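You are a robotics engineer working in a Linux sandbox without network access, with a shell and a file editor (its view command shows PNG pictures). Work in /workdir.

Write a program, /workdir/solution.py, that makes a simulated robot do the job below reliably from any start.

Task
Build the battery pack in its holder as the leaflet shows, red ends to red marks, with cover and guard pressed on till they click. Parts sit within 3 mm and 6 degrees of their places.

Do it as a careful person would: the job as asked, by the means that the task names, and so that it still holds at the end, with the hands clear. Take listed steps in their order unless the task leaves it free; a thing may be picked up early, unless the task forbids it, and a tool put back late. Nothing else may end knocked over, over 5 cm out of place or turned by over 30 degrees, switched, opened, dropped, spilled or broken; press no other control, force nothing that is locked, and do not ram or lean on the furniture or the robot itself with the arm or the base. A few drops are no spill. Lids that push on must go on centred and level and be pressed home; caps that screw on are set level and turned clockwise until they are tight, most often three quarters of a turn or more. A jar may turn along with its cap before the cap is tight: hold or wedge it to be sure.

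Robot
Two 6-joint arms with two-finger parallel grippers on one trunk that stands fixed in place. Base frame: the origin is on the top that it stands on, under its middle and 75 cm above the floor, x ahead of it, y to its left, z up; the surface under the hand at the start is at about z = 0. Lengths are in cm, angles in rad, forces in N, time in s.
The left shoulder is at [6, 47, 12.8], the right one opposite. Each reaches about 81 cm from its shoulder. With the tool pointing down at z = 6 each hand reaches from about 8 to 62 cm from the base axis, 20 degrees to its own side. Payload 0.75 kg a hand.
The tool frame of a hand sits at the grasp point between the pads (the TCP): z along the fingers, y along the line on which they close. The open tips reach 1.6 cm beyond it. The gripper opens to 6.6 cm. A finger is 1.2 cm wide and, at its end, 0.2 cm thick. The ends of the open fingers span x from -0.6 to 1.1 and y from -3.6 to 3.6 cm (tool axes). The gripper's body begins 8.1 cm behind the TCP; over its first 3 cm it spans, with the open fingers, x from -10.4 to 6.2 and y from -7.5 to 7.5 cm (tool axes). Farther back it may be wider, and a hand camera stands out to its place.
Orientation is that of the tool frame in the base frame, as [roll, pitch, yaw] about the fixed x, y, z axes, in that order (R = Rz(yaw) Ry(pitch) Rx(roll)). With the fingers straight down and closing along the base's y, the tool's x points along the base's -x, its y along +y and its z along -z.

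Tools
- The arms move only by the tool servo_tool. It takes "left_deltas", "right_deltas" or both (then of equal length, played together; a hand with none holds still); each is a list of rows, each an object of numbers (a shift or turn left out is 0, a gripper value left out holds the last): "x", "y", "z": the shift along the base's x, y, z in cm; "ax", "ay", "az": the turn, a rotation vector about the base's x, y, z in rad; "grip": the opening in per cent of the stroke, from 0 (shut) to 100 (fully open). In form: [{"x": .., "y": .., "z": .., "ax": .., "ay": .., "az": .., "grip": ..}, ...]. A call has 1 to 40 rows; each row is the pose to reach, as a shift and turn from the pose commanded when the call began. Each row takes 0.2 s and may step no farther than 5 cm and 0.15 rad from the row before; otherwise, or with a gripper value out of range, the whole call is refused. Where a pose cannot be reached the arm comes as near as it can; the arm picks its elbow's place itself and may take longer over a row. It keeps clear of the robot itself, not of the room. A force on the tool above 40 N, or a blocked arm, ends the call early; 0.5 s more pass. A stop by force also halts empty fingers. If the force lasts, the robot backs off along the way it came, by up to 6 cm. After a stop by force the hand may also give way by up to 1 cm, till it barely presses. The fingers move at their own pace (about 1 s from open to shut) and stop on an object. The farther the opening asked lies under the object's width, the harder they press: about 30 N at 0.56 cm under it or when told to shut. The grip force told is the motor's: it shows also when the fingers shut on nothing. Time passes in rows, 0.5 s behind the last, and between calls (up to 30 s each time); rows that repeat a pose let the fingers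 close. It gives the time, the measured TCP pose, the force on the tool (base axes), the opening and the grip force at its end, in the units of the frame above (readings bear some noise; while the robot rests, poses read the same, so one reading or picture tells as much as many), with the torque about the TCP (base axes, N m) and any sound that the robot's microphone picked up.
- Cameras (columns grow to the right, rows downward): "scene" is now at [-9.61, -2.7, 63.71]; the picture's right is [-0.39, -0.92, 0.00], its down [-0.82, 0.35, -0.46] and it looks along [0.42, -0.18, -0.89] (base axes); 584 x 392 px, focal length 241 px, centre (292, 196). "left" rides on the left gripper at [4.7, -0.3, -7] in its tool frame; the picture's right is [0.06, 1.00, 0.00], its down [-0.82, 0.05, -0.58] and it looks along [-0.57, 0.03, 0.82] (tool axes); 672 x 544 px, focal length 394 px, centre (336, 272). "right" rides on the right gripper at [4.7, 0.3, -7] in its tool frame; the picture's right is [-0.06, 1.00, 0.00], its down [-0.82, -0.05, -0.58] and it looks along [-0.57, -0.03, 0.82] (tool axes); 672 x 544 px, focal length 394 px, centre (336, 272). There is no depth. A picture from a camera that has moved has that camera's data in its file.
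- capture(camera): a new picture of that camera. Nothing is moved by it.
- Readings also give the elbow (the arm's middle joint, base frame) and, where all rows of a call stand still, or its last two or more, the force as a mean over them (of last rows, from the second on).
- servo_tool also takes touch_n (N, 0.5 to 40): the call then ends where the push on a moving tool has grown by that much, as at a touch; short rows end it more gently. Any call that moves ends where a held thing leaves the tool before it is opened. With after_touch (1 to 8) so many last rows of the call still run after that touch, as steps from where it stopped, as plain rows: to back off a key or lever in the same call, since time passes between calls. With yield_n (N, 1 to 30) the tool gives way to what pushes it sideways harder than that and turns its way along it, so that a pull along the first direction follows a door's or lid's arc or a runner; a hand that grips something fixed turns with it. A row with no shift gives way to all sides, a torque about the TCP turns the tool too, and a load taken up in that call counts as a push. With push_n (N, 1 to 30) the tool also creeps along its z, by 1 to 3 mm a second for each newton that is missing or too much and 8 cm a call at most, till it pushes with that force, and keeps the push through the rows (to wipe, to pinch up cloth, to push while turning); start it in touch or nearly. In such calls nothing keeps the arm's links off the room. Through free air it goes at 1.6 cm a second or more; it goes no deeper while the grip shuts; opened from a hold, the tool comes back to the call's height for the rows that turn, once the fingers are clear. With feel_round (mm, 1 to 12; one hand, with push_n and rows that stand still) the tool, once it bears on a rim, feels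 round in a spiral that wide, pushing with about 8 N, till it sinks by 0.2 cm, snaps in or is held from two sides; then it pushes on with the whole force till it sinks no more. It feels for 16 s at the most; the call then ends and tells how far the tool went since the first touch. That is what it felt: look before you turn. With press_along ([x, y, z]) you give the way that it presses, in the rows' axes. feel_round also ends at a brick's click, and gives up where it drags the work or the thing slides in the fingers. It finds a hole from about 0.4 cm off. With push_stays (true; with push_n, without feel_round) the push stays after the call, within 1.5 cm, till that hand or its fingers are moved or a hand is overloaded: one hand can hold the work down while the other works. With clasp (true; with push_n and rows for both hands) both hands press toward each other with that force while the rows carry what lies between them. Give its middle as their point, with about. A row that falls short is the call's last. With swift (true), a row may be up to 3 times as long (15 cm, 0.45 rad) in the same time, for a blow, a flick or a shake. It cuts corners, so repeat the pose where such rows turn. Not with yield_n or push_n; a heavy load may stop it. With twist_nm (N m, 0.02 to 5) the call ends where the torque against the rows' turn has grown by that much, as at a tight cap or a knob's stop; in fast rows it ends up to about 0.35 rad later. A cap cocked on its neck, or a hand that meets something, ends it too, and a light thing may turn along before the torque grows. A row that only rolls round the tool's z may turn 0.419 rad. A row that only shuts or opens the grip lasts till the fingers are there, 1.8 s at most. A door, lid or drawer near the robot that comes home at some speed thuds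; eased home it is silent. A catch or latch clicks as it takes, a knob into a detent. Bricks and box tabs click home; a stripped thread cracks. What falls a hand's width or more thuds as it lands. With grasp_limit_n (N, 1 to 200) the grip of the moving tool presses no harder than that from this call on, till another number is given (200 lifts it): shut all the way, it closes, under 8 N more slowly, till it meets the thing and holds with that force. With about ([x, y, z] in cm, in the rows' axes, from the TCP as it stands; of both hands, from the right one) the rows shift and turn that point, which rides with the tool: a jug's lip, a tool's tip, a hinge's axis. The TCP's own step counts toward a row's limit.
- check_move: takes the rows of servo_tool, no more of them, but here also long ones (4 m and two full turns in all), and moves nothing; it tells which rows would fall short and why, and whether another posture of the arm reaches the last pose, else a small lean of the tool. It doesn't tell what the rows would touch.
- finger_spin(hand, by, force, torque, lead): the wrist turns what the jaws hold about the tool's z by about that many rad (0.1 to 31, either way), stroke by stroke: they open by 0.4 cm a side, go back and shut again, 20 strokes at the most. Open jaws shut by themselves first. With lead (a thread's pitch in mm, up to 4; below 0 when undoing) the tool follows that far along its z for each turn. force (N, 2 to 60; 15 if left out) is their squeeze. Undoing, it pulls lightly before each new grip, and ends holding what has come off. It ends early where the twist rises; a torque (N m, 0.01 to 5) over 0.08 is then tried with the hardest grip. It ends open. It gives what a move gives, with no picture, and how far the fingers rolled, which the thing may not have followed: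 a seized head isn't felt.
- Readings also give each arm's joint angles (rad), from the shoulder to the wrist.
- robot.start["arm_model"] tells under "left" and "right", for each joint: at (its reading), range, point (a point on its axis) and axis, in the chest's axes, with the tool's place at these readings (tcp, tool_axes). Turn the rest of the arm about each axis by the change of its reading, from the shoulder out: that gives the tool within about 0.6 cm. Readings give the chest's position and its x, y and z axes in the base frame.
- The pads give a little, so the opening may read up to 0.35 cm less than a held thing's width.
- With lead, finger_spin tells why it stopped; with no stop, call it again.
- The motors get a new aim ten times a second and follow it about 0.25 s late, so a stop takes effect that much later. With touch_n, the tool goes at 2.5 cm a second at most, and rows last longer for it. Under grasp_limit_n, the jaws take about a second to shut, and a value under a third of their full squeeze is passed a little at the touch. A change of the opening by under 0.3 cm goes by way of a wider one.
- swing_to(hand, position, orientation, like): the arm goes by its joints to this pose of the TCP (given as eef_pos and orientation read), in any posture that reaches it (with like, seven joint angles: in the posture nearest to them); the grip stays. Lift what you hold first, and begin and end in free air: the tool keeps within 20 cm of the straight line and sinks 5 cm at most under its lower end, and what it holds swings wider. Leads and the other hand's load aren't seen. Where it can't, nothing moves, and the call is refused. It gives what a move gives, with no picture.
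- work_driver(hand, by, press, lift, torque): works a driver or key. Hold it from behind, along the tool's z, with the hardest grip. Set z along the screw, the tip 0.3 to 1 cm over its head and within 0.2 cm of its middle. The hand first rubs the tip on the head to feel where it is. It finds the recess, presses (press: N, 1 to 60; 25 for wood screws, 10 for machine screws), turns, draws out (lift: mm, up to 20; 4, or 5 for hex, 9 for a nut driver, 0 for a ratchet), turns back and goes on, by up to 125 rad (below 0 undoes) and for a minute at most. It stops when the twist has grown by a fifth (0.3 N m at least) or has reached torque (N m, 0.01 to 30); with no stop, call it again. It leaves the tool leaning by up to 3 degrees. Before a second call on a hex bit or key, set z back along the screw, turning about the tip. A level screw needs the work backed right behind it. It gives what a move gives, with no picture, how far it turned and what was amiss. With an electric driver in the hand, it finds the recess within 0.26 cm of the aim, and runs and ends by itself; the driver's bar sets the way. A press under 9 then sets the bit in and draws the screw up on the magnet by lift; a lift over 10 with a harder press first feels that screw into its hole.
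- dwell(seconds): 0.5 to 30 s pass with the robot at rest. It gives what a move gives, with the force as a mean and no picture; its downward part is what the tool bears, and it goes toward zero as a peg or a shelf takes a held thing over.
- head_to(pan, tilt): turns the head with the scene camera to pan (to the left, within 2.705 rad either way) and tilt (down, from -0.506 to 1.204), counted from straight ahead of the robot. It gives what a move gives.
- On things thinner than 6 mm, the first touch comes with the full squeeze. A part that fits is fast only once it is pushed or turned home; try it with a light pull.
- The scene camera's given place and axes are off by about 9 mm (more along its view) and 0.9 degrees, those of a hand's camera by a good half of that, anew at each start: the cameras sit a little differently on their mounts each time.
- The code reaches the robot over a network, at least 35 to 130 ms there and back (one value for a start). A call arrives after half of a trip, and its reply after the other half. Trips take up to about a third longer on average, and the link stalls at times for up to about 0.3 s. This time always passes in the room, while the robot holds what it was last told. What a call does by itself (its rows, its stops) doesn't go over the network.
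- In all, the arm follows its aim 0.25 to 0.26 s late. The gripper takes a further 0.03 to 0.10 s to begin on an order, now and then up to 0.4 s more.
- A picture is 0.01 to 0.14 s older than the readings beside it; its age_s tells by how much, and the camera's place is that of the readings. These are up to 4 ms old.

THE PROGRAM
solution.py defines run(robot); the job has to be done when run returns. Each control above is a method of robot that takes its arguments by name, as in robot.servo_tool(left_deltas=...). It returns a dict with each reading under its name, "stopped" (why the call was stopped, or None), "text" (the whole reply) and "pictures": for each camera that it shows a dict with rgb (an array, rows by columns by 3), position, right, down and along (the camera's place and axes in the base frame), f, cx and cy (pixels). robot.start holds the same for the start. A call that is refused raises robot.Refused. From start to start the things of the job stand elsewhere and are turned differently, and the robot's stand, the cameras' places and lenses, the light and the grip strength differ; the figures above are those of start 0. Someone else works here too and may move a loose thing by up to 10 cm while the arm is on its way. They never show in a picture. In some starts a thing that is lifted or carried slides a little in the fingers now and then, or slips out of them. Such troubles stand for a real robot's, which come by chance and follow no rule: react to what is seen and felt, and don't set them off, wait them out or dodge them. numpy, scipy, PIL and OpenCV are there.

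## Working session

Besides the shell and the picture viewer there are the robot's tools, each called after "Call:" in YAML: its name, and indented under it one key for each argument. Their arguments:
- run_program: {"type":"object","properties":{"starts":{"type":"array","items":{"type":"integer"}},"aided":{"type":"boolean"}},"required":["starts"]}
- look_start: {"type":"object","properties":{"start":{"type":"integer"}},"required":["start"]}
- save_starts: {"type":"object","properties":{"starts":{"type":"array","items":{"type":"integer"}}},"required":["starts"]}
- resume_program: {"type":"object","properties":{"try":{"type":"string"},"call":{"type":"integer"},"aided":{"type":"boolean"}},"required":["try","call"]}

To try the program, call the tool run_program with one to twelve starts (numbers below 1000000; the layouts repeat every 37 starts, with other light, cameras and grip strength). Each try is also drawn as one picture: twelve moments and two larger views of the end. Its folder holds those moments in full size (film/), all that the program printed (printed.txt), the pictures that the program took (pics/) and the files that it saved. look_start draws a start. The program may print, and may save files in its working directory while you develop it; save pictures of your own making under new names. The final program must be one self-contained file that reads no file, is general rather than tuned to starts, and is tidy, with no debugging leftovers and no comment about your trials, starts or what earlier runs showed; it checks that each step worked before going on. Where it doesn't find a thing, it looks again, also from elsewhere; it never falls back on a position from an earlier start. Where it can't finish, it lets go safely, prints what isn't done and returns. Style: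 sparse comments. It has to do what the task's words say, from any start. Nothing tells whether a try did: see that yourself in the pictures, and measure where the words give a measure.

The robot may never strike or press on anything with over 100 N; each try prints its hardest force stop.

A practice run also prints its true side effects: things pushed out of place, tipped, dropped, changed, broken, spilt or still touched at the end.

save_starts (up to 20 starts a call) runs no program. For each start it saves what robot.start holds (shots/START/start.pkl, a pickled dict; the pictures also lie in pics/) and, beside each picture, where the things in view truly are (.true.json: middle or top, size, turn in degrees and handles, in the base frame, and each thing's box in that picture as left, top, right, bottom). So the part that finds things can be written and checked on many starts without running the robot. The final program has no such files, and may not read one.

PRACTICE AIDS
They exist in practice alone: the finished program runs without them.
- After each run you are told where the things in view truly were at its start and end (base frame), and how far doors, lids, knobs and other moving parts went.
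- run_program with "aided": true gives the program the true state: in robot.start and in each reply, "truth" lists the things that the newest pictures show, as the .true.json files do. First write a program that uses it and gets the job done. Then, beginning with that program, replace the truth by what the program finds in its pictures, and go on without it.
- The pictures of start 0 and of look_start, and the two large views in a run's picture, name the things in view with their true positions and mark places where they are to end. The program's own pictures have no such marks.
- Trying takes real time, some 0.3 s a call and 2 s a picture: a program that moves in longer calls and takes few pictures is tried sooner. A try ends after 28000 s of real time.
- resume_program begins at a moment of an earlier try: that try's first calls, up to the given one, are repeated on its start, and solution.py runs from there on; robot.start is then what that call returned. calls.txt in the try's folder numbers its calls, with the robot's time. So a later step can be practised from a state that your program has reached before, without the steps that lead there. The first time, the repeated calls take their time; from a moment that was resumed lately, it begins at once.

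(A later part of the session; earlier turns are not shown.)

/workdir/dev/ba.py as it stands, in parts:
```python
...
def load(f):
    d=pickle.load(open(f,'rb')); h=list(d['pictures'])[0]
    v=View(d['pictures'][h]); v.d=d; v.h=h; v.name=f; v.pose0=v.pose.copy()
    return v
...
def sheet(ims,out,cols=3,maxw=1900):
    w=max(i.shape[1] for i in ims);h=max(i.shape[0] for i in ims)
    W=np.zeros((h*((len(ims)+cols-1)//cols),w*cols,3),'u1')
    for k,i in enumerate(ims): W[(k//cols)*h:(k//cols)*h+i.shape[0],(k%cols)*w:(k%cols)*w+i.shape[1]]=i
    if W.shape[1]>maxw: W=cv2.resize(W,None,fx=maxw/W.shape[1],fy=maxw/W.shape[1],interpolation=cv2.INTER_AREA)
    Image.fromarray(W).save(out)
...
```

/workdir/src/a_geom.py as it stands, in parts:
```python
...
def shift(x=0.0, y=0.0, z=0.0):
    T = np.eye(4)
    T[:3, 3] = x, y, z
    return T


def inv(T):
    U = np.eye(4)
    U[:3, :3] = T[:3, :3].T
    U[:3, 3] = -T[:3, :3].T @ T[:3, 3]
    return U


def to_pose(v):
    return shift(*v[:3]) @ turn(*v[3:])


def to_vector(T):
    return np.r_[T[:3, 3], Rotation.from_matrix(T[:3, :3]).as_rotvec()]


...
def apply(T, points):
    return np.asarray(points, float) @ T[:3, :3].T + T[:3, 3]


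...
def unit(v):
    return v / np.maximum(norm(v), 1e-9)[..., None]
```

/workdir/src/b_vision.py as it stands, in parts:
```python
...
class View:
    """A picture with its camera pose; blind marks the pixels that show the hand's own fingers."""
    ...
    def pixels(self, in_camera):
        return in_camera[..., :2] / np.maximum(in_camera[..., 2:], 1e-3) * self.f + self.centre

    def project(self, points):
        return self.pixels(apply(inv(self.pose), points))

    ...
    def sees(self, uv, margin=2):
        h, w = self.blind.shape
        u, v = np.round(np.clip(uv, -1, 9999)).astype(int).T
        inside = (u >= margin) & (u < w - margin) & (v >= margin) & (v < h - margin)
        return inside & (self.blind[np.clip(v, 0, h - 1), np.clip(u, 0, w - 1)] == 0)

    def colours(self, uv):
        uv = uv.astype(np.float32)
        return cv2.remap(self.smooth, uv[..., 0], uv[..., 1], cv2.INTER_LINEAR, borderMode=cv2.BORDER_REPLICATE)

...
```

```bash
cd /workdir; cat dev/ba_case.py dev/ba_case2.py dev/ba_parts.py; cat dev/armfit.py dev/armfit2.py dev/armfit3.py; ls runs/005_start1 runs/006_start1 | head -120
```

```text
exec(open('/workdir/dev/ba.py').read())
def build(p):
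    g=type('P',(),p)
    S=[box(g.px,g.py,(g.z0,1.2),WOOD),box(g.fx,7.1,(1.2,g.fz),BLACK)]
    for s in(-1,1):
        o=lambda a,b:tuple(sorted((s*a,s*b)))
        S+=[box(o(g.sx0,g.sx1),g.sy,(1.2,g.sz),WHITE),box(g.ex,o(g.ey0,g.ey1),(1.2,g.sz),WHITE),
            box(o(g.ix,g.wx),g.wy,(g.fz,g.wz),BLACK),box(g.ix,o(2.5*g.pitch-g.dv,g.wy),(g.fz,g.wz),BLACK),
            box(g.bx,o(g.b0,g.b1),(g.wz,g.bz),RED if s<0 else BLACK),disc(0,s*g.piny,g.pinr,(g.bz,g.pinz),RED if s<0 else BLACK)]
        for t in(-1,1): S.append(disc(t*g.scx,s*g.scy,g.scr,(1.2,1.2+g.scz),STEEL))
    for k in range(5):
        S.append(disc(g.mx*(-1)**k,(k-2)*g.pitch,g.mr,(g.fz,g.mz),RED))
        if k<4: S.append(box(g.ix,((k-1.5)*g.pitch-g.dv,(k-1.5)*g.pitch+g.dv),(g.fz,g.wz),BLACK))
    return Model(S)
P=dict(px=5.9,py=9.7,z0=0,fx=3.9,fz=1.6,sx0=3.95,sx1=4.95,sy=5.7,sz=1.6,ex=3.9,ey0=7.15,ey1=8.15,ix=3.35,wx=3.6,wy=6.8,wz=2.6,pitch=2.25,dv=0.12,bx=1.1,b0=5.8,b1=6.6,bz=3.6,piny=6.2,pinr=.25,pinz=5.2,scx=4.9,scy=8.9,scr=.35,scz=.03,mx=2.3,mr=.7,mz=1.63)
if __name__=='__main__':
    vs=[load(f) for f in sorted(glob.glob('/workdir/runs/005_start1/case_*.pkl'))]
    static_mask(vs); pose=shift(27,-4,0); M=build(P)
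    for v in vs:
        coarse(v,M,pose,60); print(v.name[-14:],fit1(v,M,pose),gap(v.pose0,v.pose)) if v in vs[::6] else fit1(v,M,pose)
    pickle.dump([v.pose for v in vs],open('/workdir/tmp/case_poses.pk','wb'))
    sheet([draw(v,[(M,pose)],2,True) for v in (vs[5],vs[15],vs[20],vs[18])],'/workdir/tmp/a.png',2)
__name__='x'
exec(open('/workdir/dev/ba_case.py').read())
vs=[load(f) for f in sorted(glob.glob('/workdir/runs/005_start1/case_*.pkl'))]
static_mask(vs); pose=shift(27,-4,0)
for v,T in zip(vs,pickle.load(open('/workdir/tmp/case_poses.pk','rb'))): v.pose=T
P.update(scx=4.3,scy=9.1,px=5.5,py=9.9,sx1=5.15,sy=5.9,ex=3.8,ey1=8.35,bx=1.2,b0=5.7,b1=6.6)
free='px py fx fz sx0 sx1 sy sz ex ey0 ey1 wx wy wz pitch bx b0 b1 bz piny pinr pinz scx scy scr scz mx mr mz'.split()
P=bundle(vs,build,P,free,pose,(10,8,6,4))
M=build(P)
for v in vs: fit1(v,M,pose)
P=bundle(vs,build,P,free,pose,(4,3,2,2))
M=build(P)
print([round(fit1(v,M,pose,(2,))[0],2) for v in vs])
pickle.dump([v.pose for v in vs],open('/workdir/tmp/case_poses2.pk','wb'));pickle.dump(P,open('/workdir/tmp/case_P.pk','wb'))
sheet([draw(v,[(M,pose)],2.5,True) for v in (vs[44],vs[39])],'/workdir/tmp/a.png',2)
__name__='x'
src=open('/workdir/dev/armfit3.py').read()
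exec(src[:src.index("for h in('left','right'):\n    w")])
CAL={'left':([-0.24,-0.28,-0.15,1.66,-0.5,0.43],[-0.229,0.074,0.333],[-0.08,0.5,0.37],[-0.066,0.248,-0.089],[0.06,0.12,0],[4.754,-0.283,-6.933,-0.49,-0.462,1.461]),
'right':([-0.97,-0.58,-0.55,3.32,0.19,1.05],[-0.245,0.011,0.267],[0.13,0.24,0.22],[-0.199,-0.304,-0.045],[0.25,0.85,0],[4.724,0.293,-7.025,-0.469,-0.498,1.576])}
def pred(v):
    dq,ct,cr,bt,br,X=CAL[v.h]; e=np.zeros((6,6));e[0]=np.r_[bt,np.radians(br)]
    return chain2(v.h,np.delete(v.d[v.h+'_joint angles'],2)+np.radians(dq),e)@to_pose(X)@to_pose(np.r_[ct,np.radians(cr)])
G_=lambda p:type('P',(),p)
def cover(p):
    g=G_(p); return Model([box(g.hx,7.1,(0,g.h),GREY,g.bv),box(g.bx,g.by,(g.h-.3,g.bz),BLACK,g.bb),box(g.hx+.005,g.ly,(g.l0,g.l1),HOLE)])
def guard(p):
    g=G_(p); return Model([box(g.hx,1.95,(0,g.h),YELLOW,g.bv)],0.1)
def clamp(p):
    g=G_(p); return Model([box(g.hx,6.65,(0,g.h),WHITE,g.bv)]+[disc(0,s*g.hy,g.r,(g.h-.05,g.h+.002),HOLE) for s in(-1,1)])
def board(p):
    g=G_(p); return Model([box(g.hx,6.65,(0,g.h),GREEN),box(g.bx,g.by,(g.h-.1,g.bz),BLACK,g.bb),box(g.rx,(g.r0,g.r1),(g.h,g.rz),RED)]+[disc(0,s*g.hy,g.r,(g.h-.05,g.h+.002),TABLE) for s in(-1,1)]
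      +[box((p[f'x{k}']-p[f's{k}'],p[f'x{k}']+p[f's{k}']),(p[f'y{k}']-p[f's{k}'],p[f'y{k}']+p[f's{k}']),(g.h,g.cz),BLACK) for k in range(3)])
def cells(p):
    g=G_(p); S=[box(g.cx,11.5,(0,g.cz),WOOD)]
    for k in range(5):
        s=(-1,-1,1,-1,1)[4-k] ; o=lambda a,b:tuple(sorted((s*a,s*b))); y=(k-2)*4.6; Y=(y-g.r,y+g.r); Z=(g.z-g.r,g.z+g.r); d=p[f'd{k}']*s
        S+=[box(o(-g.l+d,g.m+d),Y,Z,TEAL,g.bv,axis=0),box(o(g.m+d,g.l+d),Y,Z,RED,g.bv,axis=0)]
    return Model(S)
jobs={'cover':(cover,dict(hx=3.9,h=4.0,bv=.1,bx=1.25,by=1.55,bz=5.6,bb=.1,ly=3.4,l0=.8,l1=3.2),flat(23.9,-29.2,np.radians(137)),'006_start1/cover'),
'guard':(guard,dict(hx=1.65,h=1.6,bv=.12),flat(26.3,-42.3,np.radians(117)),'006_start1/guard'),
'clamp':(clamp,dict(hx=1.2,h=.9,bv=.03,hy=6,r=.3),flat(34.2,35.4,np.radians(-26)),'006_start1/clamp'),
'board':(board,dict(hx=2.1,h=.16,bx=.7,by=1.,bz=2.,bb=.05,rx=1.6,r0=-5.3,r1=-4,rz=.3,hy=6,r=.3,cz=.26,x0=.8,y0=-2.5,s0=.4,x1=-1,y1=2.8,s1=.4,x2=.9,y2=4.5,s2=.48),flat(41.3,-3.5,np.radians(153)),'005_start1/case_right'),
'cells':(cells,dict(cx=3,cz=.8,r=.9,z=1.7,l=3.25,m=1.75,bv=.03,d0=0,d1=0,d2=0,d3=0,d4=0),flat(24.1,24.65,np.radians(8)),'006_start1/cells')}
ims=[]
for n in sys.argv[1:]:
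    b,P,pose,g=jobs[n]
    vs=[load(f) for f in sorted(glob.glob(f'/workdir/runs/{g}*.pkl'))]
    ref=[load(f) for f in sorted(glob.glob(f'/workdir/runs/006_start1/*_{vs[0].h}*.pkl'))]; static_mask(ref)
    for v in vs: v.pose=pred(v); v.blind=ref[0].blind
    M=b(P); vs=[v for v in vs if len(Edges(v,M,pose).points)>0.12*len(M.point)]
    for v in vs: fit1(v,M,pose,(10,6,4),(0.3,0.02))
    P=bundle(vs,b,P,list(P),pose,(8,6,4,3,2,2),show=False); M=b(P)
    print(n,np.array([fit1(v,M,pose,(2,))[0] for v in vs]).round(2))
    for v in vs[:14:2]: print('  ',to_vector(inv(pose)@pred(v)@inv(v.pose)@pose)*[1,1,1,57,57,57])
    ims+=[draw(v,[(M,pose)],1.7) for v in ({'cover':vs[3:10:6],'guard':vs[6:8],'board':vs[5:7]}.get(n) or vs[1:3])]
sheet(ims,'/workdir/tmp/a.png',4)
exec(open('/workdir/dev/ba.py').read())
from scipy.optimize import least_squares
def chain(h,q):
    s=1 if h=='right' else -1
    F=[shift(6,-47*s,12.8)@turn(z=s*q[0])]
    F.append(F[-1]@turn(y=q[1])); F.append(F[-1]@shift(6,0,30)@turn(y=q[2]))
    F.append(F[-1]@shift(z=20)@turn(z=s*q[3])); F.append(F[-1]@shift(z=10)@turn(y=q[4])); F.append(F[-1]@turn(z=s*q[5])); F.append(F[-1]@shift(z=19.97))
    return F
def tcp(d,h):
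    T=shift(*d[h+'_eef_pos']);T[:3,:3]=Rotation.from_euler('xyz',d[h+'_orientation']).as_matrix();return T
if __name__=='__main__':
  vs=[load(f) for f in sorted(glob.glob('/workdir/runs/005_start1/case_*.pkl'))]
  for v,T in zip(vs,pickle.load(open('/workdir/tmp/case_poses2.pk','rb'))): v.pose=T
  for h in('left','right'):
    w=[v for v in vs if v.h==h]
    X0=to_pose(np.mean([to_vector(inv(tcp(v.d,h))@v.pose0) for v in w],0)); print(to_vector(X0))
    Q=np.array([np.delete(v.d[h+'_joint angles'],2) for v in w])
    for v,q in zip(w,Q):
        g=gap(tcp(v.d,h),v.pose@inv(X0)); a=(1 if h=='right' else -1)*q[0]; A=turn(z=-a)[:3,:3]
        print(q.round(2),(A@g[:3]).round(2),np.degrees(A@g[3:]).round(1), 'tool',(tcp(v.d,h)[:3,:3].T@g[:3]).round(2),np.degrees(tcp(v.d,h)[:3,:3].T@g[3:]).round(1))
__name__='x'
exec(open('/workdir/dev/armfit.py').read())
vs=[load(f) for f in sorted(glob.glob('/workdir/runs/005_start1/case_*.pkl'))]
for v,T in zip(vs,pickle.load(open('/workdir/tmp/case_poses2.pk','rb'))): v.pose=T
def grav(h,q):
    F=chain(h,q); cs=[(1,(2,0,20),.8),(2,(0,0,11),.3),(3,(0,0,6),.4),(4,(0,0,4),.15),(5,(0,0,10),.65)]
    ax=[2,1,1,2,1,2]; s=1 if h=='right' else -1; sg=[s,1,1,s,1,s]
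    return np.array([sg[j]*sum(F[j][:3,ax[j]]@np.cross(apply(F[k],c)-F[j][:3,3],[0,0,-9.81*m])/100 for k,c,m in cs if k>=j) for j in range(6)])
for h in('left','right'):
    w=[v for v in vs if v.h==h]
    X0=to_pose(np.mean([to_vector(inv(tcp(v.d,h))@v.pose0) for v in w],0))
    Q=np.array([np.delete(v.d[h+'_joint angles'],2) for v in w]); G=np.array([grav(h,q) for q in Q])
    D=np.sign(np.diff(np.vstack([Q[:1],Q]),axis=0))
    for name,use in (('off',(0,0,0,0)),('off+case',(1,0,0,0)),('+grav',(1,1,0,0)),('+backlash',(1,1,1,0)),('+scale',(1,1,1,1))):
        def res(x,raw=False):
            r=[]
            for v,q,g,dd in zip(w,Q,G,D):
                T=chain(h,q+x[:6]+use[1]*x[18:24]*g+use[2]*x[24:30]*dd)[-1]@X0@to_pose(x[6:12])
                C=shift(27,-4,0)@to_pose(x[12:18]*use[0]*[1,1,0,0,0,1])
                M=shift(-27,4,0)@v.pose; M[:3,3]*=1+use[3]*x[30]
                A=shift(0,0,12)
                r.append(gap(T@A,C@M@A))
            r=np.array(r)
            if raw: return r
            return np.r_[(r/[.03,.03,.03,.002,.002,.002]).ravel(),x[:6]/.1,x[6:9]/.5,x[9:12]/.01,x[12:15]/.2,x[15:18]/0.01,x[18:]/.02]
        x=least_squares(res,np.zeros(31)).x; r=res(x,1)
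        print(h,name,'rms',r.std(0)[:3],np.degrees(r.std(0)[3:]))
        print('   dq',np.degrees(x[:6]).round(2),'cam',x[6:9],np.degrees(x[9:12]).round(2),'case',x[12:14],np.degrees(x[17]).round(2),'\n   c',np.degrees(x[18:24]).round(2),'bl',np.degrees(x[24:30]).round(2),x[30].round(4))
    print(G.min(0),G.max(0))
src=open('/workdir/dev/armfit2.py').read()
exec(src[:src.index("for h in('left'")])
def chain2(h,q,e):
    s=1 if h=='right' else -1
    T=shift(6,-47*s,12.8)@to_pose(e[0])@turn(z=s*q[0])@to_pose(e[1])@turn(y=q[1])@shift(6,0,30)@to_pose(e[2])@turn(y=q[2])@shift(z=20)@to_pose(e[3])@turn(z=s*q[3])@shift(z=10)@to_pose(e[4])@turn(y=q[4])@to_pose(e[5])@turn(z=s*q[5])@shift(z=19.97)
    return T
for h in('left','right'):
    w=[v for v in vs if v.h==h]
    X0=to_pose(np.mean([to_vector(inv(tcp(v.d,h))@v.pose0) for v in w],0))
    Q=np.array([np.delete(v.d[h+'_joint angles'],2) for v in w]); G=np.array([grav(h,q) for q in Q])
    for name,use in (('base',(1,0,0,0)),('geom',(1,1,0,0)),('gain',(1,0,1,0)),('grav',(1,0,0,1)),('all',(1,1,1,1))):
        def res(x,raw=False):
            r=[];e=x[12:48].reshape(6,6).copy(); e[1:]*=use[1]
            for v,q,g in zip(w,Q,G):
                T=chain2(h,q+x[:6]+use[2]*x[48:54]*(q-Q.mean(0))+use[3]*x[54:60]*(g-G.mean(0)),e)@X0@to_pose(x[6:12])
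                A=shift(0,0,12)
                r.append(gap(T@A,v.pose@A))
            r=np.array(r)
            if raw: return r
            return np.r_[(r/[.03,.03,.03,.002,.002,.002]).ravel(),x[:6]/.1,x[6:9]/.5,x[9:12]/.01,(x[12:48].reshape(6,6)/[.3,.3,.3,.01,.01,.01]).ravel(),x[48:]/.03]
        x=least_squares(res,np.zeros(60)).x; r=res(x,1)
        print(h,name,'rms',r.std(0)[:3],np.degrees(r.std(0)[3:]))
        print('   dq',np.degrees(x[:6]).round(2),'cam',x[6:9],np.degrees(x[9:12]).round(2),'base',x[12:15],np.degrees(x[15:18]).round(2),'gain',x[48:54],'c',x[54:60])
        if name=='geom': print((x[18:48].reshape(5,6)*[1,1,1,57,57,57]).round(2))
runs/005_start1:
calls.txt
case_left00.pkl
case_left00.png
case_left01.pkl
case_left01.png
case_left02.pkl
case_left02.png
case_left03.pkl
case_left03.png
case_left04.pkl
case_left04.png
case_left05.pkl
case_left05.png
case_left06.pkl
case_left06.png
case_left07.pkl
case_left07.png
case_left08.pkl
case_left08.png
case_left09.pkl
case_left09.png
case_left10.pkl
case_left10.png
case_left11.pkl
case_left11.png
case_left12.pkl
case_left12.png
case_left13.pkl
case_left13.png
case_left14.pkl
case_left14.png
case_left15.pkl
case_left15.png
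case_left16.pkl
case_left16.png
case_left17.pkl
case_left17.png
case_left18.pkl
case_left18.png
case_left19.pkl
case_left19.png
case_left20.pkl
case_left20.png
case_left21.pkl
case_left21.png
case_left22.pkl
case_left22.png
case_left23.pkl
case_left23.png
case_right00.pkl
case_right00.png
case_right01.pkl
case_right01.png
case_right02.pkl
case_right02.png
case_right03.pkl
case_right03.png
case_right04.pkl
case_right04.png
case_right05.pkl
case_right05.png
case_right06.pkl
case_right06.png
case_right07.pkl
case_right07.png
case_right08.pkl
case_right08.png
case_right09.pkl
case_right09.png
case_right10.pkl
case_right10.png
case_right11.pkl
case_right11.png
case_right12.pkl
case_right12.png
case_right13.pkl
case_right13.png
case_right14.pkl
case_right14.png
case_right15.pkl
case_right15.png
case_right16.pkl
case_right16.png
case_right17.pkl
case_right17.png
case_right18.pkl
case_right18.png
case_right19.pkl
case_right19.png
case_right20.pkl
case_right20.png
case_right21.pkl
case_right21.png
case_right22.pkl
case_right22.png
case_right23.pkl
case_right23.png
film
film.png
fing_left000.pkl
fing_left000.png
fing_left028.pkl
fing_left028.png
fing_left050.pkl
fing_left050.png
fing_left070.pkl
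fing_left070.png
fing_left100.pkl
fing_left100.png
fing_right000.pkl
fing_right000.png
fing_right028.pkl
fing_right028.png
fing_right050.pkl
fing_right050.png
fing_right070.pkl
fing_right070.png
fing_right100.pkl
fing_right100.png
```

View /workdir/start0/pics/000_scene.png

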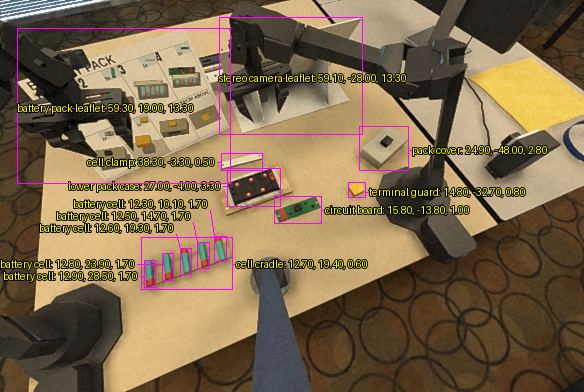

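```bash
cd /workdir; cat dev/mont.py; python3 -c "
from PIL import Image
import numpy as np
ims=[]
for h in('left','right'):
    row=[]
    for k in('100','050','028'):
        a=np.array(Image.open(f'runs/005_start1/fing_{h}{k}.png')).astype(float)
        row.append((255*(a/255)**0.55).astype('u1')[::-1,::-1])
    ims.append(np.hstack(row))
Image.fromarray(np.vstack(ims)).resize((1700,917)).save('tmp/a.png')
"; cat runs/008_start0/printed.txt | tail -40
```

```text
import sys
from PIL import Image
def mont(files,out,cols=3,rot=0,scale=1):
    ims=[Image.open(f).convert('RGB') for f in files]
    if rot: ims=[i.rotate(rot) for i in ims]
    if scale!=1: ims=[i.resize((int(i.width*scale),int(i.height*scale)),Image.LANCZOS) for i in ims]
    w=max(i.width for i in ims);h=max(i.height for i in ims)
    W=Image.new('RGB',(w*cols,h*((len(ims)+cols-1)//cols)))
    for k,i in enumerate(ims): W.paste(i,((k%cols)*w,(k//cols)*h))
    W.save(out)
if __name__=='__main__':
    mont(sys.argv[5:],sys.argv[1],int(sys.argv[2]),int(sys.argv[3]),float(sys.argv[4]))
left_eef_pos: [29.76, 19.24, 28.58]
left_orientation: [3.133, -0.007, 3.14]
left_wrist_force: [-0.5, 0.4, -0.9]
left_ft_torque: [-0.02, -0.01, -0.03]
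left_gripper_width: 6.61
left_grasp_force: 0.1
left_joint angles: [0.864, 0.047, 0.0, 1.319, 0.0, 1.785, 0.86]
left_elbow: [10.8, 41.41, 42
{'z': 0} {} -> 31.2 [27.9, -19.97, 1.73] [3.13, 0.016, -3.138] [-0.2, -1.5, 2.3] None ['left_mean force', 'right_mean force', "right joints allow a turn about the tool's z of"]
{'z': -0.3} {} -> 32.2 [27.9, -19.97, 1.73] [3.13, 0.016, -3.138] [-0.7, -0.9, 7.5] None ["right joints allow a turn about the tool's z of"]
{'z': -0.3} {} -> 33.2 [27.9, -19.94, 1.71] [3.128, 0.017, -3.138] [-3.1, -3.0, 16.4] None ["right joints allow a turn about the tool's z of"]
{'z': -0.3} {} -> 34.2 [27.89, -19.91, 1.7] [3.126, 0.019, -3.136] [-5.5, -6.2, 21.8] None ["right joints allow a turn about the tool's z of"]
{'z': 4} {} -> 35.4 [27.75, -20.19, 3.92] [-3.135, 0.004, -3.136] [-0.2, -0.2, -4.2] None ["right joints allow a turn about the tool's z of"]
{'z': -2} {} -> 36.4 [28.09, -19.73, 3.31] [3.121, 0.024, -3.136] [0.7, 1.3, 2.8] None ["right joints allow a turn about the tool's z of"]
{'z': 2} {} -> 37.3 [27.74, -20.17, 3.87] [-3.134, 0.003, -3.136] [0.4, -0.5, -4.6] None ["right joints allow a turn about the tool's z of"]
{'z': 0} {} -> 38.1 [27.75, -20.15, 3.91] [-3.136, 0.003, -3.137] [-0.3, -0.6, -3.6] None ['left_mean force', 'right_mean force', "right joints allow a turn about the tool's z of"]
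right go [ 28. -20.   5.] err [-0.02  0.1  -0.02] [-0.4 -0.2  0.3] F [-0.7, 0.1, -3.6] w 1.94 None []
{'z': -6.0} {'touch_n': 8} -> 42.1 [28.31, -19.57, 1.72] [3.119, 0.024, -3.137] [0.0, 0.4, 2.1] stopped in row 12 (right hand): the force on the tool changed by as much as was asked; the commanded pose now lies on the row's line, as far along as the tool got ["right joints allow a turn about the tool's z of", 'stopped in row 12 (right hand)']
time: 42.1
left_eef_pos: [29.75, 19.23, 28.58]
left_orientation: [3.133, -0.007, 3.14]
left_wrist_force: [-0.8, -0.6, 0.6]
left_ft_torque: [0.02, 0.02, 0.02]
left_gripper_width: 6.61
left_grasp_force: 0.0
left_joint angles: [0.864, 0.047, 0.0, 1.319, 0.0, 1.785, 0.86]
left_elbow: [10.8, 41.41, 42.48
{'z': 0} {} -> 43.1 [28.13, -19.82, 1.74] [3.129, 0.016, -3.136] [-1.9, -1.2, -0.2] None ['left_mean force', 'right_mean force', "right joints allow a turn about the tool's z of"]
{'z': -0.3} {} -> 44.1 [28.18, -19.73, 1.73] [3.128, 0.017, -3.137] [-0.4, 0.0, 2.8] None ["right joints allow a turn about the tool's z of"]
{'z': -0.3} {} -> 45.0 [28.18, -19.71, 1.71] [3.126, 0.017, -3.135] [-3.0, -1.8, 12.8] None ["right joints allow a turn about the tool's z of"]
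{'z': -0.3} {} -> 46.0 [28.18, -19.69, 1.7] [3.124, 0.017, -3.135] [-4.8, -3.7, 20.9] None ["right joints allow a turn about the tool's z of"]
{'z': 4} {} -> 47.2 [27.96, -20.04, 3.92] [-3.133, -0.002, -3.135] [-0.8, 0.1, -4.5] None ["right joints allow a turn about the tool's z of"]
{'z': -2} {} -> 48.2 [28.36, -19.54, 3.33] [3.121, 0.021, -3.134] [0.5, 2.0, 3.3] None ["right joints allow a turn about the tool's z of"]
{'z': 2} {} -> 49.2 [27.94, -20.08, 3.92] [-3.134, -0.002, -3.135] [-1.6, -1.2, -4.6] None ["right joints allow a turn about the tool's z of"]
{'z': 0} {} -> 50.0 [27.98, -20.04, 3.97] [-3.134, -0.002, -3.135] [-1.0, -0.2, -3.2] None ['left_mean force', 'right_mean force', "right joints allow a turn about the tool's z of"]
{'z': -5.75} {'touch_n': 3} -> 51.7 [28.26, -19.72, 3.91] [3.129, 0.014, -3.135] [-0.1, -0.2, -1.4] stopped in row 6 (right hand): the force on the tool changed by as much as was asked; the commanded pose now lies on the row's line, as far along as the tool got ["right joints allow a turn about the tool's z of", 'stopped in row 6 (right hand)']
{'z': 0} {'push_n': 10} -> 54.3 [28.36, -19.52, 1.71] [3.119, 0.023, -3.135] [-3.5, -3.9, 22.0] None ['left_mean force', 'right_mean force', "right joints allow a turn about the tool's z of"]
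{'z': 0} {'push_n': 25} -> 56.9 [28.35, -19.53, 1.7] [3.116, 0.024, -3.134] [-3.6, -5.2, 27.1] None ['left_mean force', 'right_mean force', "right joints allow a turn about the tool's z of"]
{'z': 0} {} -> 57.9 [28.35, -19.53, 1.7] [3.116, 0.024, -3.134] [-4.7, -5.3, 25.8] None ['left_mean force', 'right_mean force', "right joints allow a turn about the tool's z of"]
{'z': 4} {} -> 59.1 [27.93, -20.11, 3.59] [-3.135, -0.002, -3.134] [-0.3, -0.9, -4.5] None ["right joints allow a turn about the tool's z of"]
```

View /workdir/tmp/a.png

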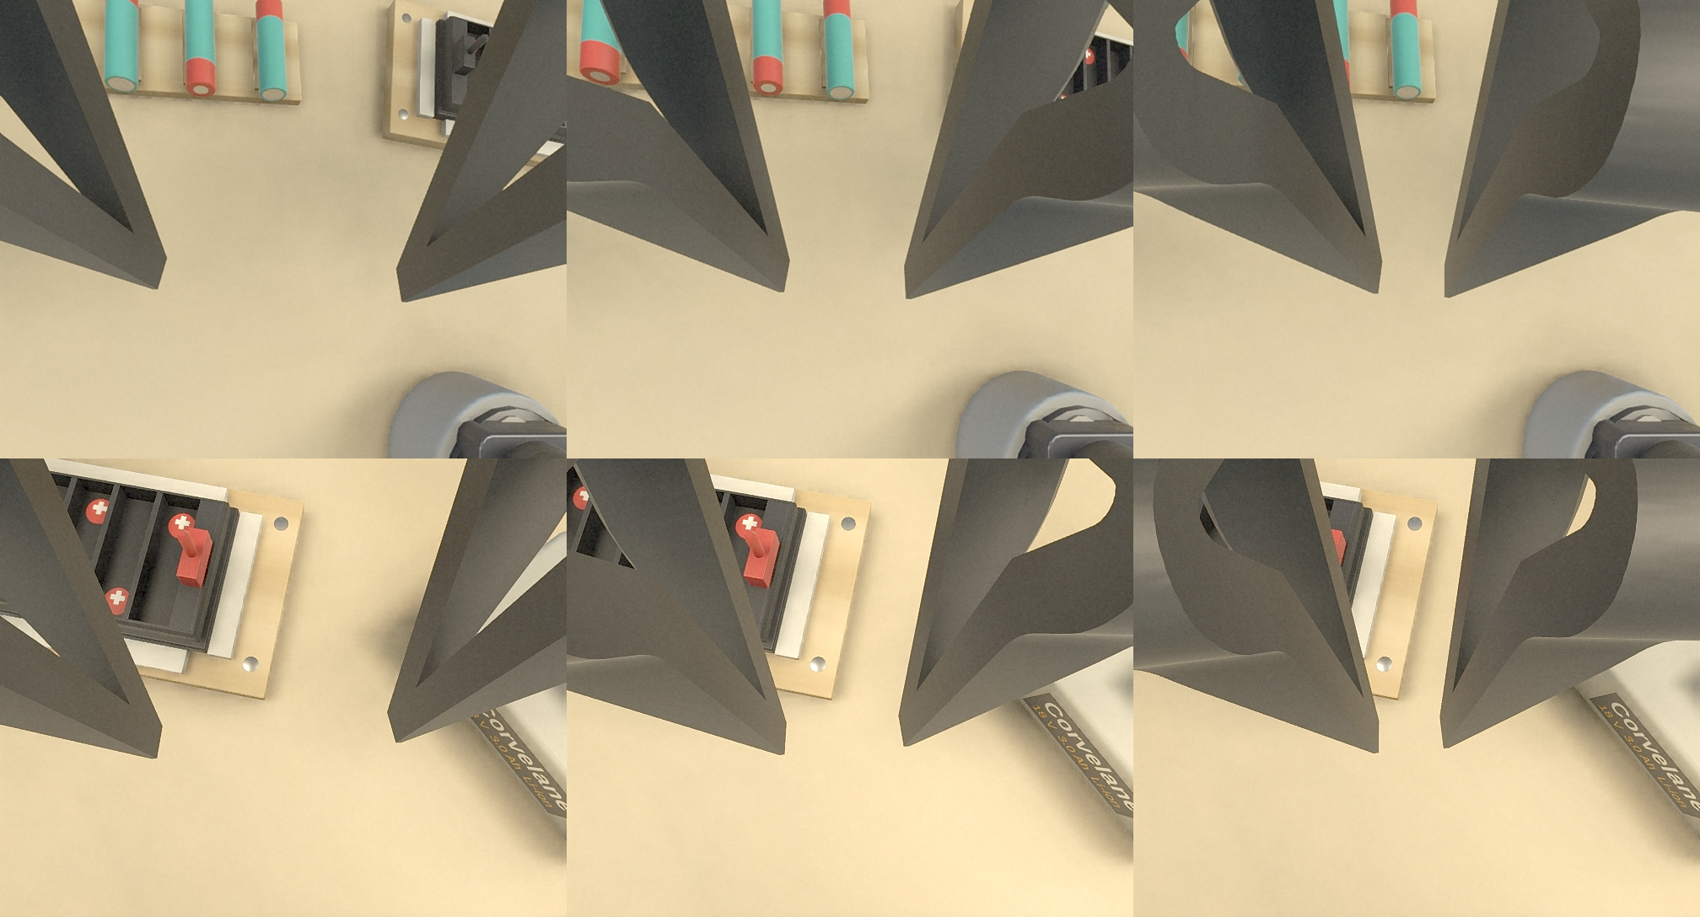

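```bash
cd /workdir; cat > dev/fing.py <<'EOF'
exec(open('/workdir/dev/ba.py').read())
from scipy.optimize import least_squares
def tcp(d,h):
    T=shift(*d[h+'_eef_pos']);T[:3,:3]=Rotation.from_euler('xyz',d[h+'_orientation']).as_matrix();return T
obs=[]
for h in('left','right'):
    for k in('100','070','050','028'):
        v=load(f'runs/005_start1/fing_{h}{k}.pkl'); obs.append(((1,h),v,inv(tcp(v.d,h))@v.pose,v.d[h+'_gripper_width']))
for s in range(37):
    d=pickle.load(open(f'shots/{s}/start.pkl','rb'))
    for h in('left','right'):
        v=View(d['pictures'][h]); obs.append(((s,h),v,inv(tcp(d,h))@v.pose,d[h+'_gripper_width']))
X=np.array([to_vector(o[2]) for o in obs if o[0][1]=='left']);print(X.mean(0),X.std(0),[o[1].f for o in obs[8:20]])
X=np.array([to_vector(o[2]) for o in obs if o[0][1]=='right']);print(X.mean(0),X.std(0))
v,M,w=obs[0][1:]
ims=[]
for k in (0,3,4,7):
    v,M,w=obs[k][1:]
    im=(255*(v.rgb/255)**0.5).astype('u1'); im=cv2.resize(im,None,fx=4,fy=4,interpolation=cv2.INTER_CUBIC)
    for s in(-1,1):
        P=np.array([[-.6,s*w/2,1.6],[.6,s*w/2,1.6],[.6,s*(w/2+.2),1.6]])
        uv=v.pixels(apply(inv(M),P))
        for q in uv: cv2.circle(im,tuple(np.round((q+.5)*4-.5).astype(int)),3,(255,0,0),-1)
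        c=(uv[1]*4).astype(int); ims.append(im[c[1]-110:c[1]+290,c[0]-200:c[0]+200][::-1,::-1])
sheet(ims,'tmp/a.png',4)
EOF
python3 dev/fing.py
```

```text
[ 4.72  -0.28  -6.93  -0.49  -0.462  1.46 ] [0.079 0.049 0.067 0.001 0.001 0.001] [393.6, 393.6, 393.6, 393.6, 393.6, 393.6, 393.6, 393.6, 393.6, 393.6, 393.6, 393.6]
[ 4.733  0.284 -7.033 -0.469 -0.498  1.575] [0.019 0.018 0.015 0.001 0.001 0.001]
```

View /workdir/tmp/a.png

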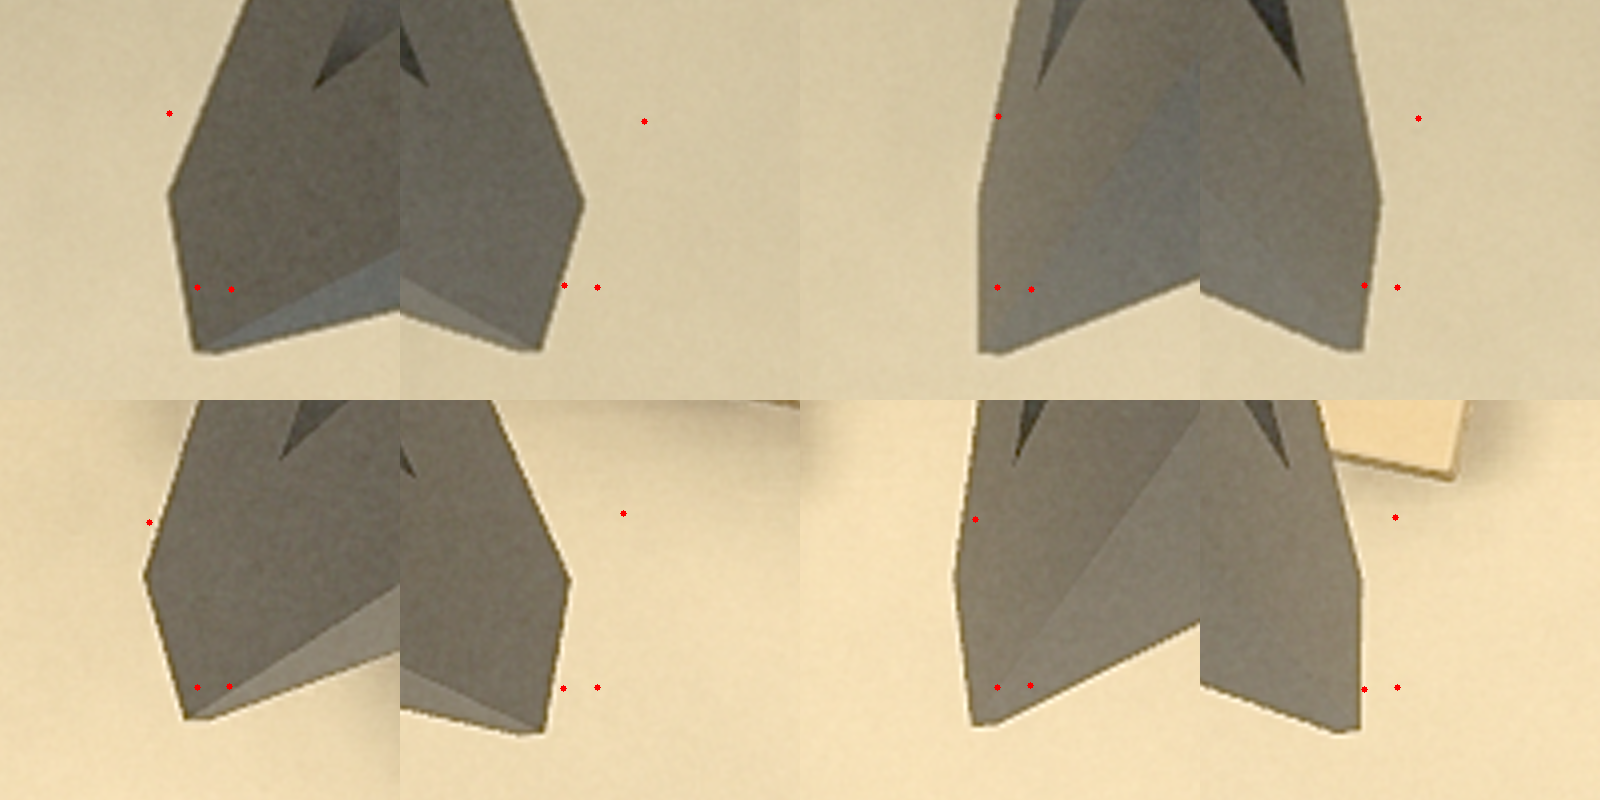

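```bash
cd /workdir; cat > dev/fing2.py <<'EOF'
src=open('/workdir/dev/fing.py').read()
exec(src[:src.index("X=np.array")])
NOM={'left':to_pose([4.72,-0.28,-6.93,-0.49,-0.462,1.46]),'right':to_pose([4.733,0.284,-7.033,-0.469,-0.498,1.575])}
# corners: top of the inner edge, A, B, B2, top of the outer edge
def corners(p):
    return np.array([[p[0],p[1],-4.0],[p[2],p[3],1.6],[p[4],p[5],1.6+p[6]],[p[4],p[5]+0.17,1.6+p[6]],[p[7],p[8],-2.0]])
def samples(p,w):
    C=corners(p); P=[];D=[];S=[]
    for s in(-1,1):
        c=(C+[0,w/2,0])*[1,s,1]
        for a,b,n in((0,1,30),(1,2,10),(3,4,30)):
            t=np.linspace(.06,.94,n)[:,None]; P.append(c[a]+t*(c[b]-c[a])); D.append(np.tile(c[b]-c[a],(n,1))); S.append(np.full(n,s))
    return np.vstack(P),np.vstack(D),np.concatenate(S)
def search(v,M,p,w,reach):
    P,D,S=samples(p,w); uv=v.pixels(apply(inv(M),P)); n=unit(v.pixels(apply(inv(M),P+0.01*D))-uv)[:,::-1]*[1,-1]*S[:,None]
    s=np.arange(-reach-3,reach+3.1,.5); g=v.colours(uv[:,None]+s[:,None]*n[:,None]).sum(2)/v.table.sum()
    rise=g[:,7:-5]-g[:,5:-7]; sc=rise*(g[:,:-12]<0.45)*(g[:,12:]>0.6)
    b=sc[:,1:-1].argmax(1)+1; r=np.arange(len(b)); a,m,c=rise[r,b-1],rise[r,b],rise[r,b+1]
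    off=s[6:-6][b]+.25*np.clip((c-a)/np.maximum(2*m-a-c,1e-6),-1,1)
    ok=(sc[r,b]>0.1)&v.sees(uv,8)
    return n,(uv*n).sum(1)+off,ok
p=np.array([-1.6,0,-.6,0,.6,0,0,1.2,1.8])
v,M,w=obs[0][1:]
P,D,S=samples(p,w); uv=v.pixels(apply(inv(M),P)); n=unit(v.pixels(apply(inv(M),P+0.01*D))-uv)[:,::-1]*[1,-1]*S[:,None]
print(uv[[20,35,50,90]],n[[20,35,50,90]])
keys=sorted({o[0] for o in obs}); E={k:np.zeros(6) for k in keys}
sig=np.array([.3,.3,.3,.01,.01,.01])
for reach in(45,35,25,15,8,4,3,2):
    tg=[search(v,NOM[k[1]]@to_pose(E[k]),p,w,reach) for k,v,_,w in obs]
    def res(i,p,e):
        k,v,_,w=obs[i]; n,t,ok=tg[i]
        return ((v.pixels(apply(inv(NOM[k[1]]@to_pose(e)),samples(p,w)[0]))*n).sum(1)-t)[ok]
    for it in range(4):
        H=np.eye(9)*1.+0; g=np.zeros(9); back={}; allr=[]
        for k in keys:
            I=[i for i,o in enumerate(obs) if o[0]==k]; f=lambda p,e:np.concatenate([res(i,p,e) for i in I])
            r=f(p,E[k]); J=np.column_stack([(f(p,E[k]+d*1e-5)-r)/1e-5 for d in np.eye(6)]); K=np.column_stack([(f(p+d*1e-5,E[k])-r)/1e-5 for d in np.eye(9)])
            W=1/(1+(r/(0.25*reach))**2)**2/(0.1*reach)**2/10
            Hi=np.linalg.inv((J.T*W)@J+np.diag(1/sig**2)); B=(J.T*W)@K; a=(J.T*W)@r+E[k]/sig**2
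            H+=(K.T*W)@K-B.T@Hi@B; g+=(K.T*W)@r-B.T@Hi@a; back[k]=(Hi,B,a); allr.append(r)
        d=-np.linalg.solve(H,g); p=p+d
        for k,(Hi,B,a) in back.items(): E[k]=E[k]-Hi@(a+B@d)
    allr=np.abs(np.concatenate(allr)); print(reach,p,np.median(allr),len(allr),np.mean(allr<1))
A=np.array([E[k] for k in keys])*[1,1,1,57.3,57.3,57.3]; print(A[:16]);print(A.mean(0),A.std(0),np.abs(A).max(0)); print(np.sqrt(np.diag(back[keys[0]][0])),np.sqrt(np.diag(back[keys[2]][0])))
EOF
python3 dev/fing2.py
```

```text
[[179.43  302.427]
 [197.389 222.092]
 [136.127 217.342]
 [476.208 315.671]] [[ 0.935  0.354]
 [ 0.987 -0.159]
 [-0.302 -0.953]
 [-0.956  0.293]]
45 [-1.937  0.397 -0.383  0.103  0.909 -0.094 -0.062  1.491  1.946] 0.7493934787253238 9869 0.6002634512108623
35 [-1.996  0.458 -0.137 -0.011  0.892 -0.051 -0.057  1.595  1.705] 0.4963183522649217 9864 0.7618613138686131
25 [-2.044  0.489 -0.122 -0.016  0.874 -0.017 -0.012  1.592  1.729] 0.3115943077405632 9909 0.89585225552528
15 [-2.106  0.526 -0.123 -0.012  0.856  0.003  0.03   1.589  1.741] 0.19589134640792594 9850 0.962741116751269
8 [-2.139  0.547 -0.125 -0.007  0.849  0.011  0.039  1.586  1.747] 0.1283189155263358 9747 0.9808146096234739
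4 [-2.16   0.56  -0.119 -0.008  0.853  0.011  0.039  1.589  1.748] 0.09998870351492428 9727 0.9894109180631233
3 [-2.163  0.563 -0.115 -0.009  0.855  0.012  0.044  1.593  1.747] 0.09008179314130871 9733 0.99321894585431
2 [-2.168  0.566 -0.113 -0.009  0.856  0.012  0.045  1.595  1.746] 0.08747782371489166 9728 0.9950657894736842
[[-0.033  0.051  0.486  0.461  0.195 -0.079]
 [ 0.141  0.47   0.684  0.332 -1.178  0.53 ]
 [-0.2    0.043  0.237  0.061  0.54   0.394]
 [-0.187 -0.048  0.132  0.139 -0.144  0.472]
 [-0.144  0.185  0.314 -0.255  0.514 -0.001]
 [ 0.022 -0.721  1.116  0.233 -0.656  0.117]
 [-0.471  0.044 -0.751 -0.016 -0.025  0.36 ]
 [-0.422  0.581  0.694 -0.008 -0.497  0.572]
 [-0.06   0.473 -0.163  0.419  0.178 -0.075]
 [-0.102  0.188 -0.34  -0.266 -0.216 -0.292]
 [-0.286  0.257  0.16  -0.08   0.052  0.302]
 [-0.402 -0.313 -0.55   0.062 -0.235 -0.414]
 [-0.213  0.164  0.595  0.313  0.49  -0.044]
 [-0.009 -0.05  -0.432  0.014 -0.566  0.24 ]
 [ 0.051 -0.156 -0.589 -0.14   0.397 -0.159]
 [ 0.111 -0.469  0.781  0.709 -0.41   0.161]]
[-0.093 -0.01   0.009 -0.01  -0.012  0.019] [0.284 0.287 0.623 0.264 0.413 0.293] [1.063 0.721 1.316 0.749 1.221 0.695]
[0.014 0.011 0.006 0.001 0.001 0.   ] [0.006 0.006 0.004 0.001 0.001 0.   ]
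```

```bash
cd /workdir; cat shots/3/pics/*scene*.true.json | head -c 1500; ls shots/3/pics; cat > dev/col.py <<'EOF'
exec(open('/workdir/dev/ba.py').read())
ims=[]
for s in (3,8,14,21,27,33):
    d=pickle.load(open(f'shots/{s}/start.pkl','rb')); v=View(d['pictures']['scene'])
    X,Y=np.meshgrid(np.arange(62,-8,-.25),np.arange(55,-60,-.25),indexing='ij')
    o=v.colours(v.project(np.dstack([X,Y,X*0+1])))
    c=o/v.table; blue=(c[...,2]-c[...,0])/(c[...,2]+c[...,0]+.1)
    ims+=[o.astype('u1'),np.dstack([np.clip(128+blue*700,0,255)]*3).astype('u1')]
    print(v.table)
sheet(ims,'tmp/a.png',4)
EOF
python3 dev/col.py
```

```text
{"time_s": 0.0, "things": [{"name": "battery cell", "centre": [36.9, 31.3, 1.7], "size": [1.8, 1.8, 6.5], "yaw": -121.0, "tilt": 90, "foot_top_z": [0.7, 2.7], "box": [130, 188, 150, 210]}, {"name": "battery cell", "centre": [34.5, 27.4, 1.7], "size": [1.8, 1.8, 6.5], "yaw": -121.0, "tilt": 90, "foot_top_z": [0.7, 2.7], "box": [145, 192, 164, 214]}, {"name": "battery cell", "centre": [32.2, 23.4, 1.7], "size": [1.8, 1.8, 6.5], "yaw": -121.0, "tilt": 90, "foot_top_z": [0.7, 2.7], "box": [159, 196, 178, 219]}, {"name": "battery cell", "centre": [29.8, 19.5, 1.7], "size": [1.8, 1.8, 6.5], "yaw": -121.0, "tilt": 90, "foot_top_z": [0.7, 2.7], "box": [174, 200, 192, 223]}, {"name": "battery cell", "centre": [27.4, 15.5, 1.7], "size": [1.8, 1.8, 6.5], "yaw": -121.0, "tilt": 90, "foot_top_z": [0.7, 2.7], "box": [189, 204, 207, 228]}, {"name": "cell clamp", "centre": [40.8, 4.3, 0.5], "size": [13.3, 2.4, 0.9], "yaw": 123.0, "tilt": 0, "foot_top_z": [0.0, 0.9], "box": [214, 158, 252, 189]}, {"name": "circuit board", "centre": [24.5, -31.1, 1.0], "size": [13.3, 4.2, 2.0], "yaw": -156.0, "tilt": 0, "foot_top_z": [0.0, 2.0], "box": [339, 176, 380, 214]}, {"name":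 "pack cover", "centre": [39.3, -14.6, 2.8], "size": [14.2, 7.8, 5.6], "yaw": -96.0, "tilt": 0, "foot_top_z": [0.0, 5.6], "box": [270, 148, 318, 178]}, {"name": "terminal guard", "centre": [33.0, -49.0, 0.8], "size": [3.9, 3.3, 1.6], "yaw": 105.0, "tilt": 0, "foot_top_z": [0.0, 1.6], "box": [393, 153, 410, 167]}, {"name": "cell cra000_left.json
000_left.png
000_left.true.json
000_right.json
000_right.png
000_right.true.json
000_scene.json
000_scene.png
000_scene.true.json
[193. 167. 113.]
[174. 156. 109.]
[177. 152. 105.]
[214. 177. 119.]
[162. 146. 101.]
[154. 133.  89.]
```

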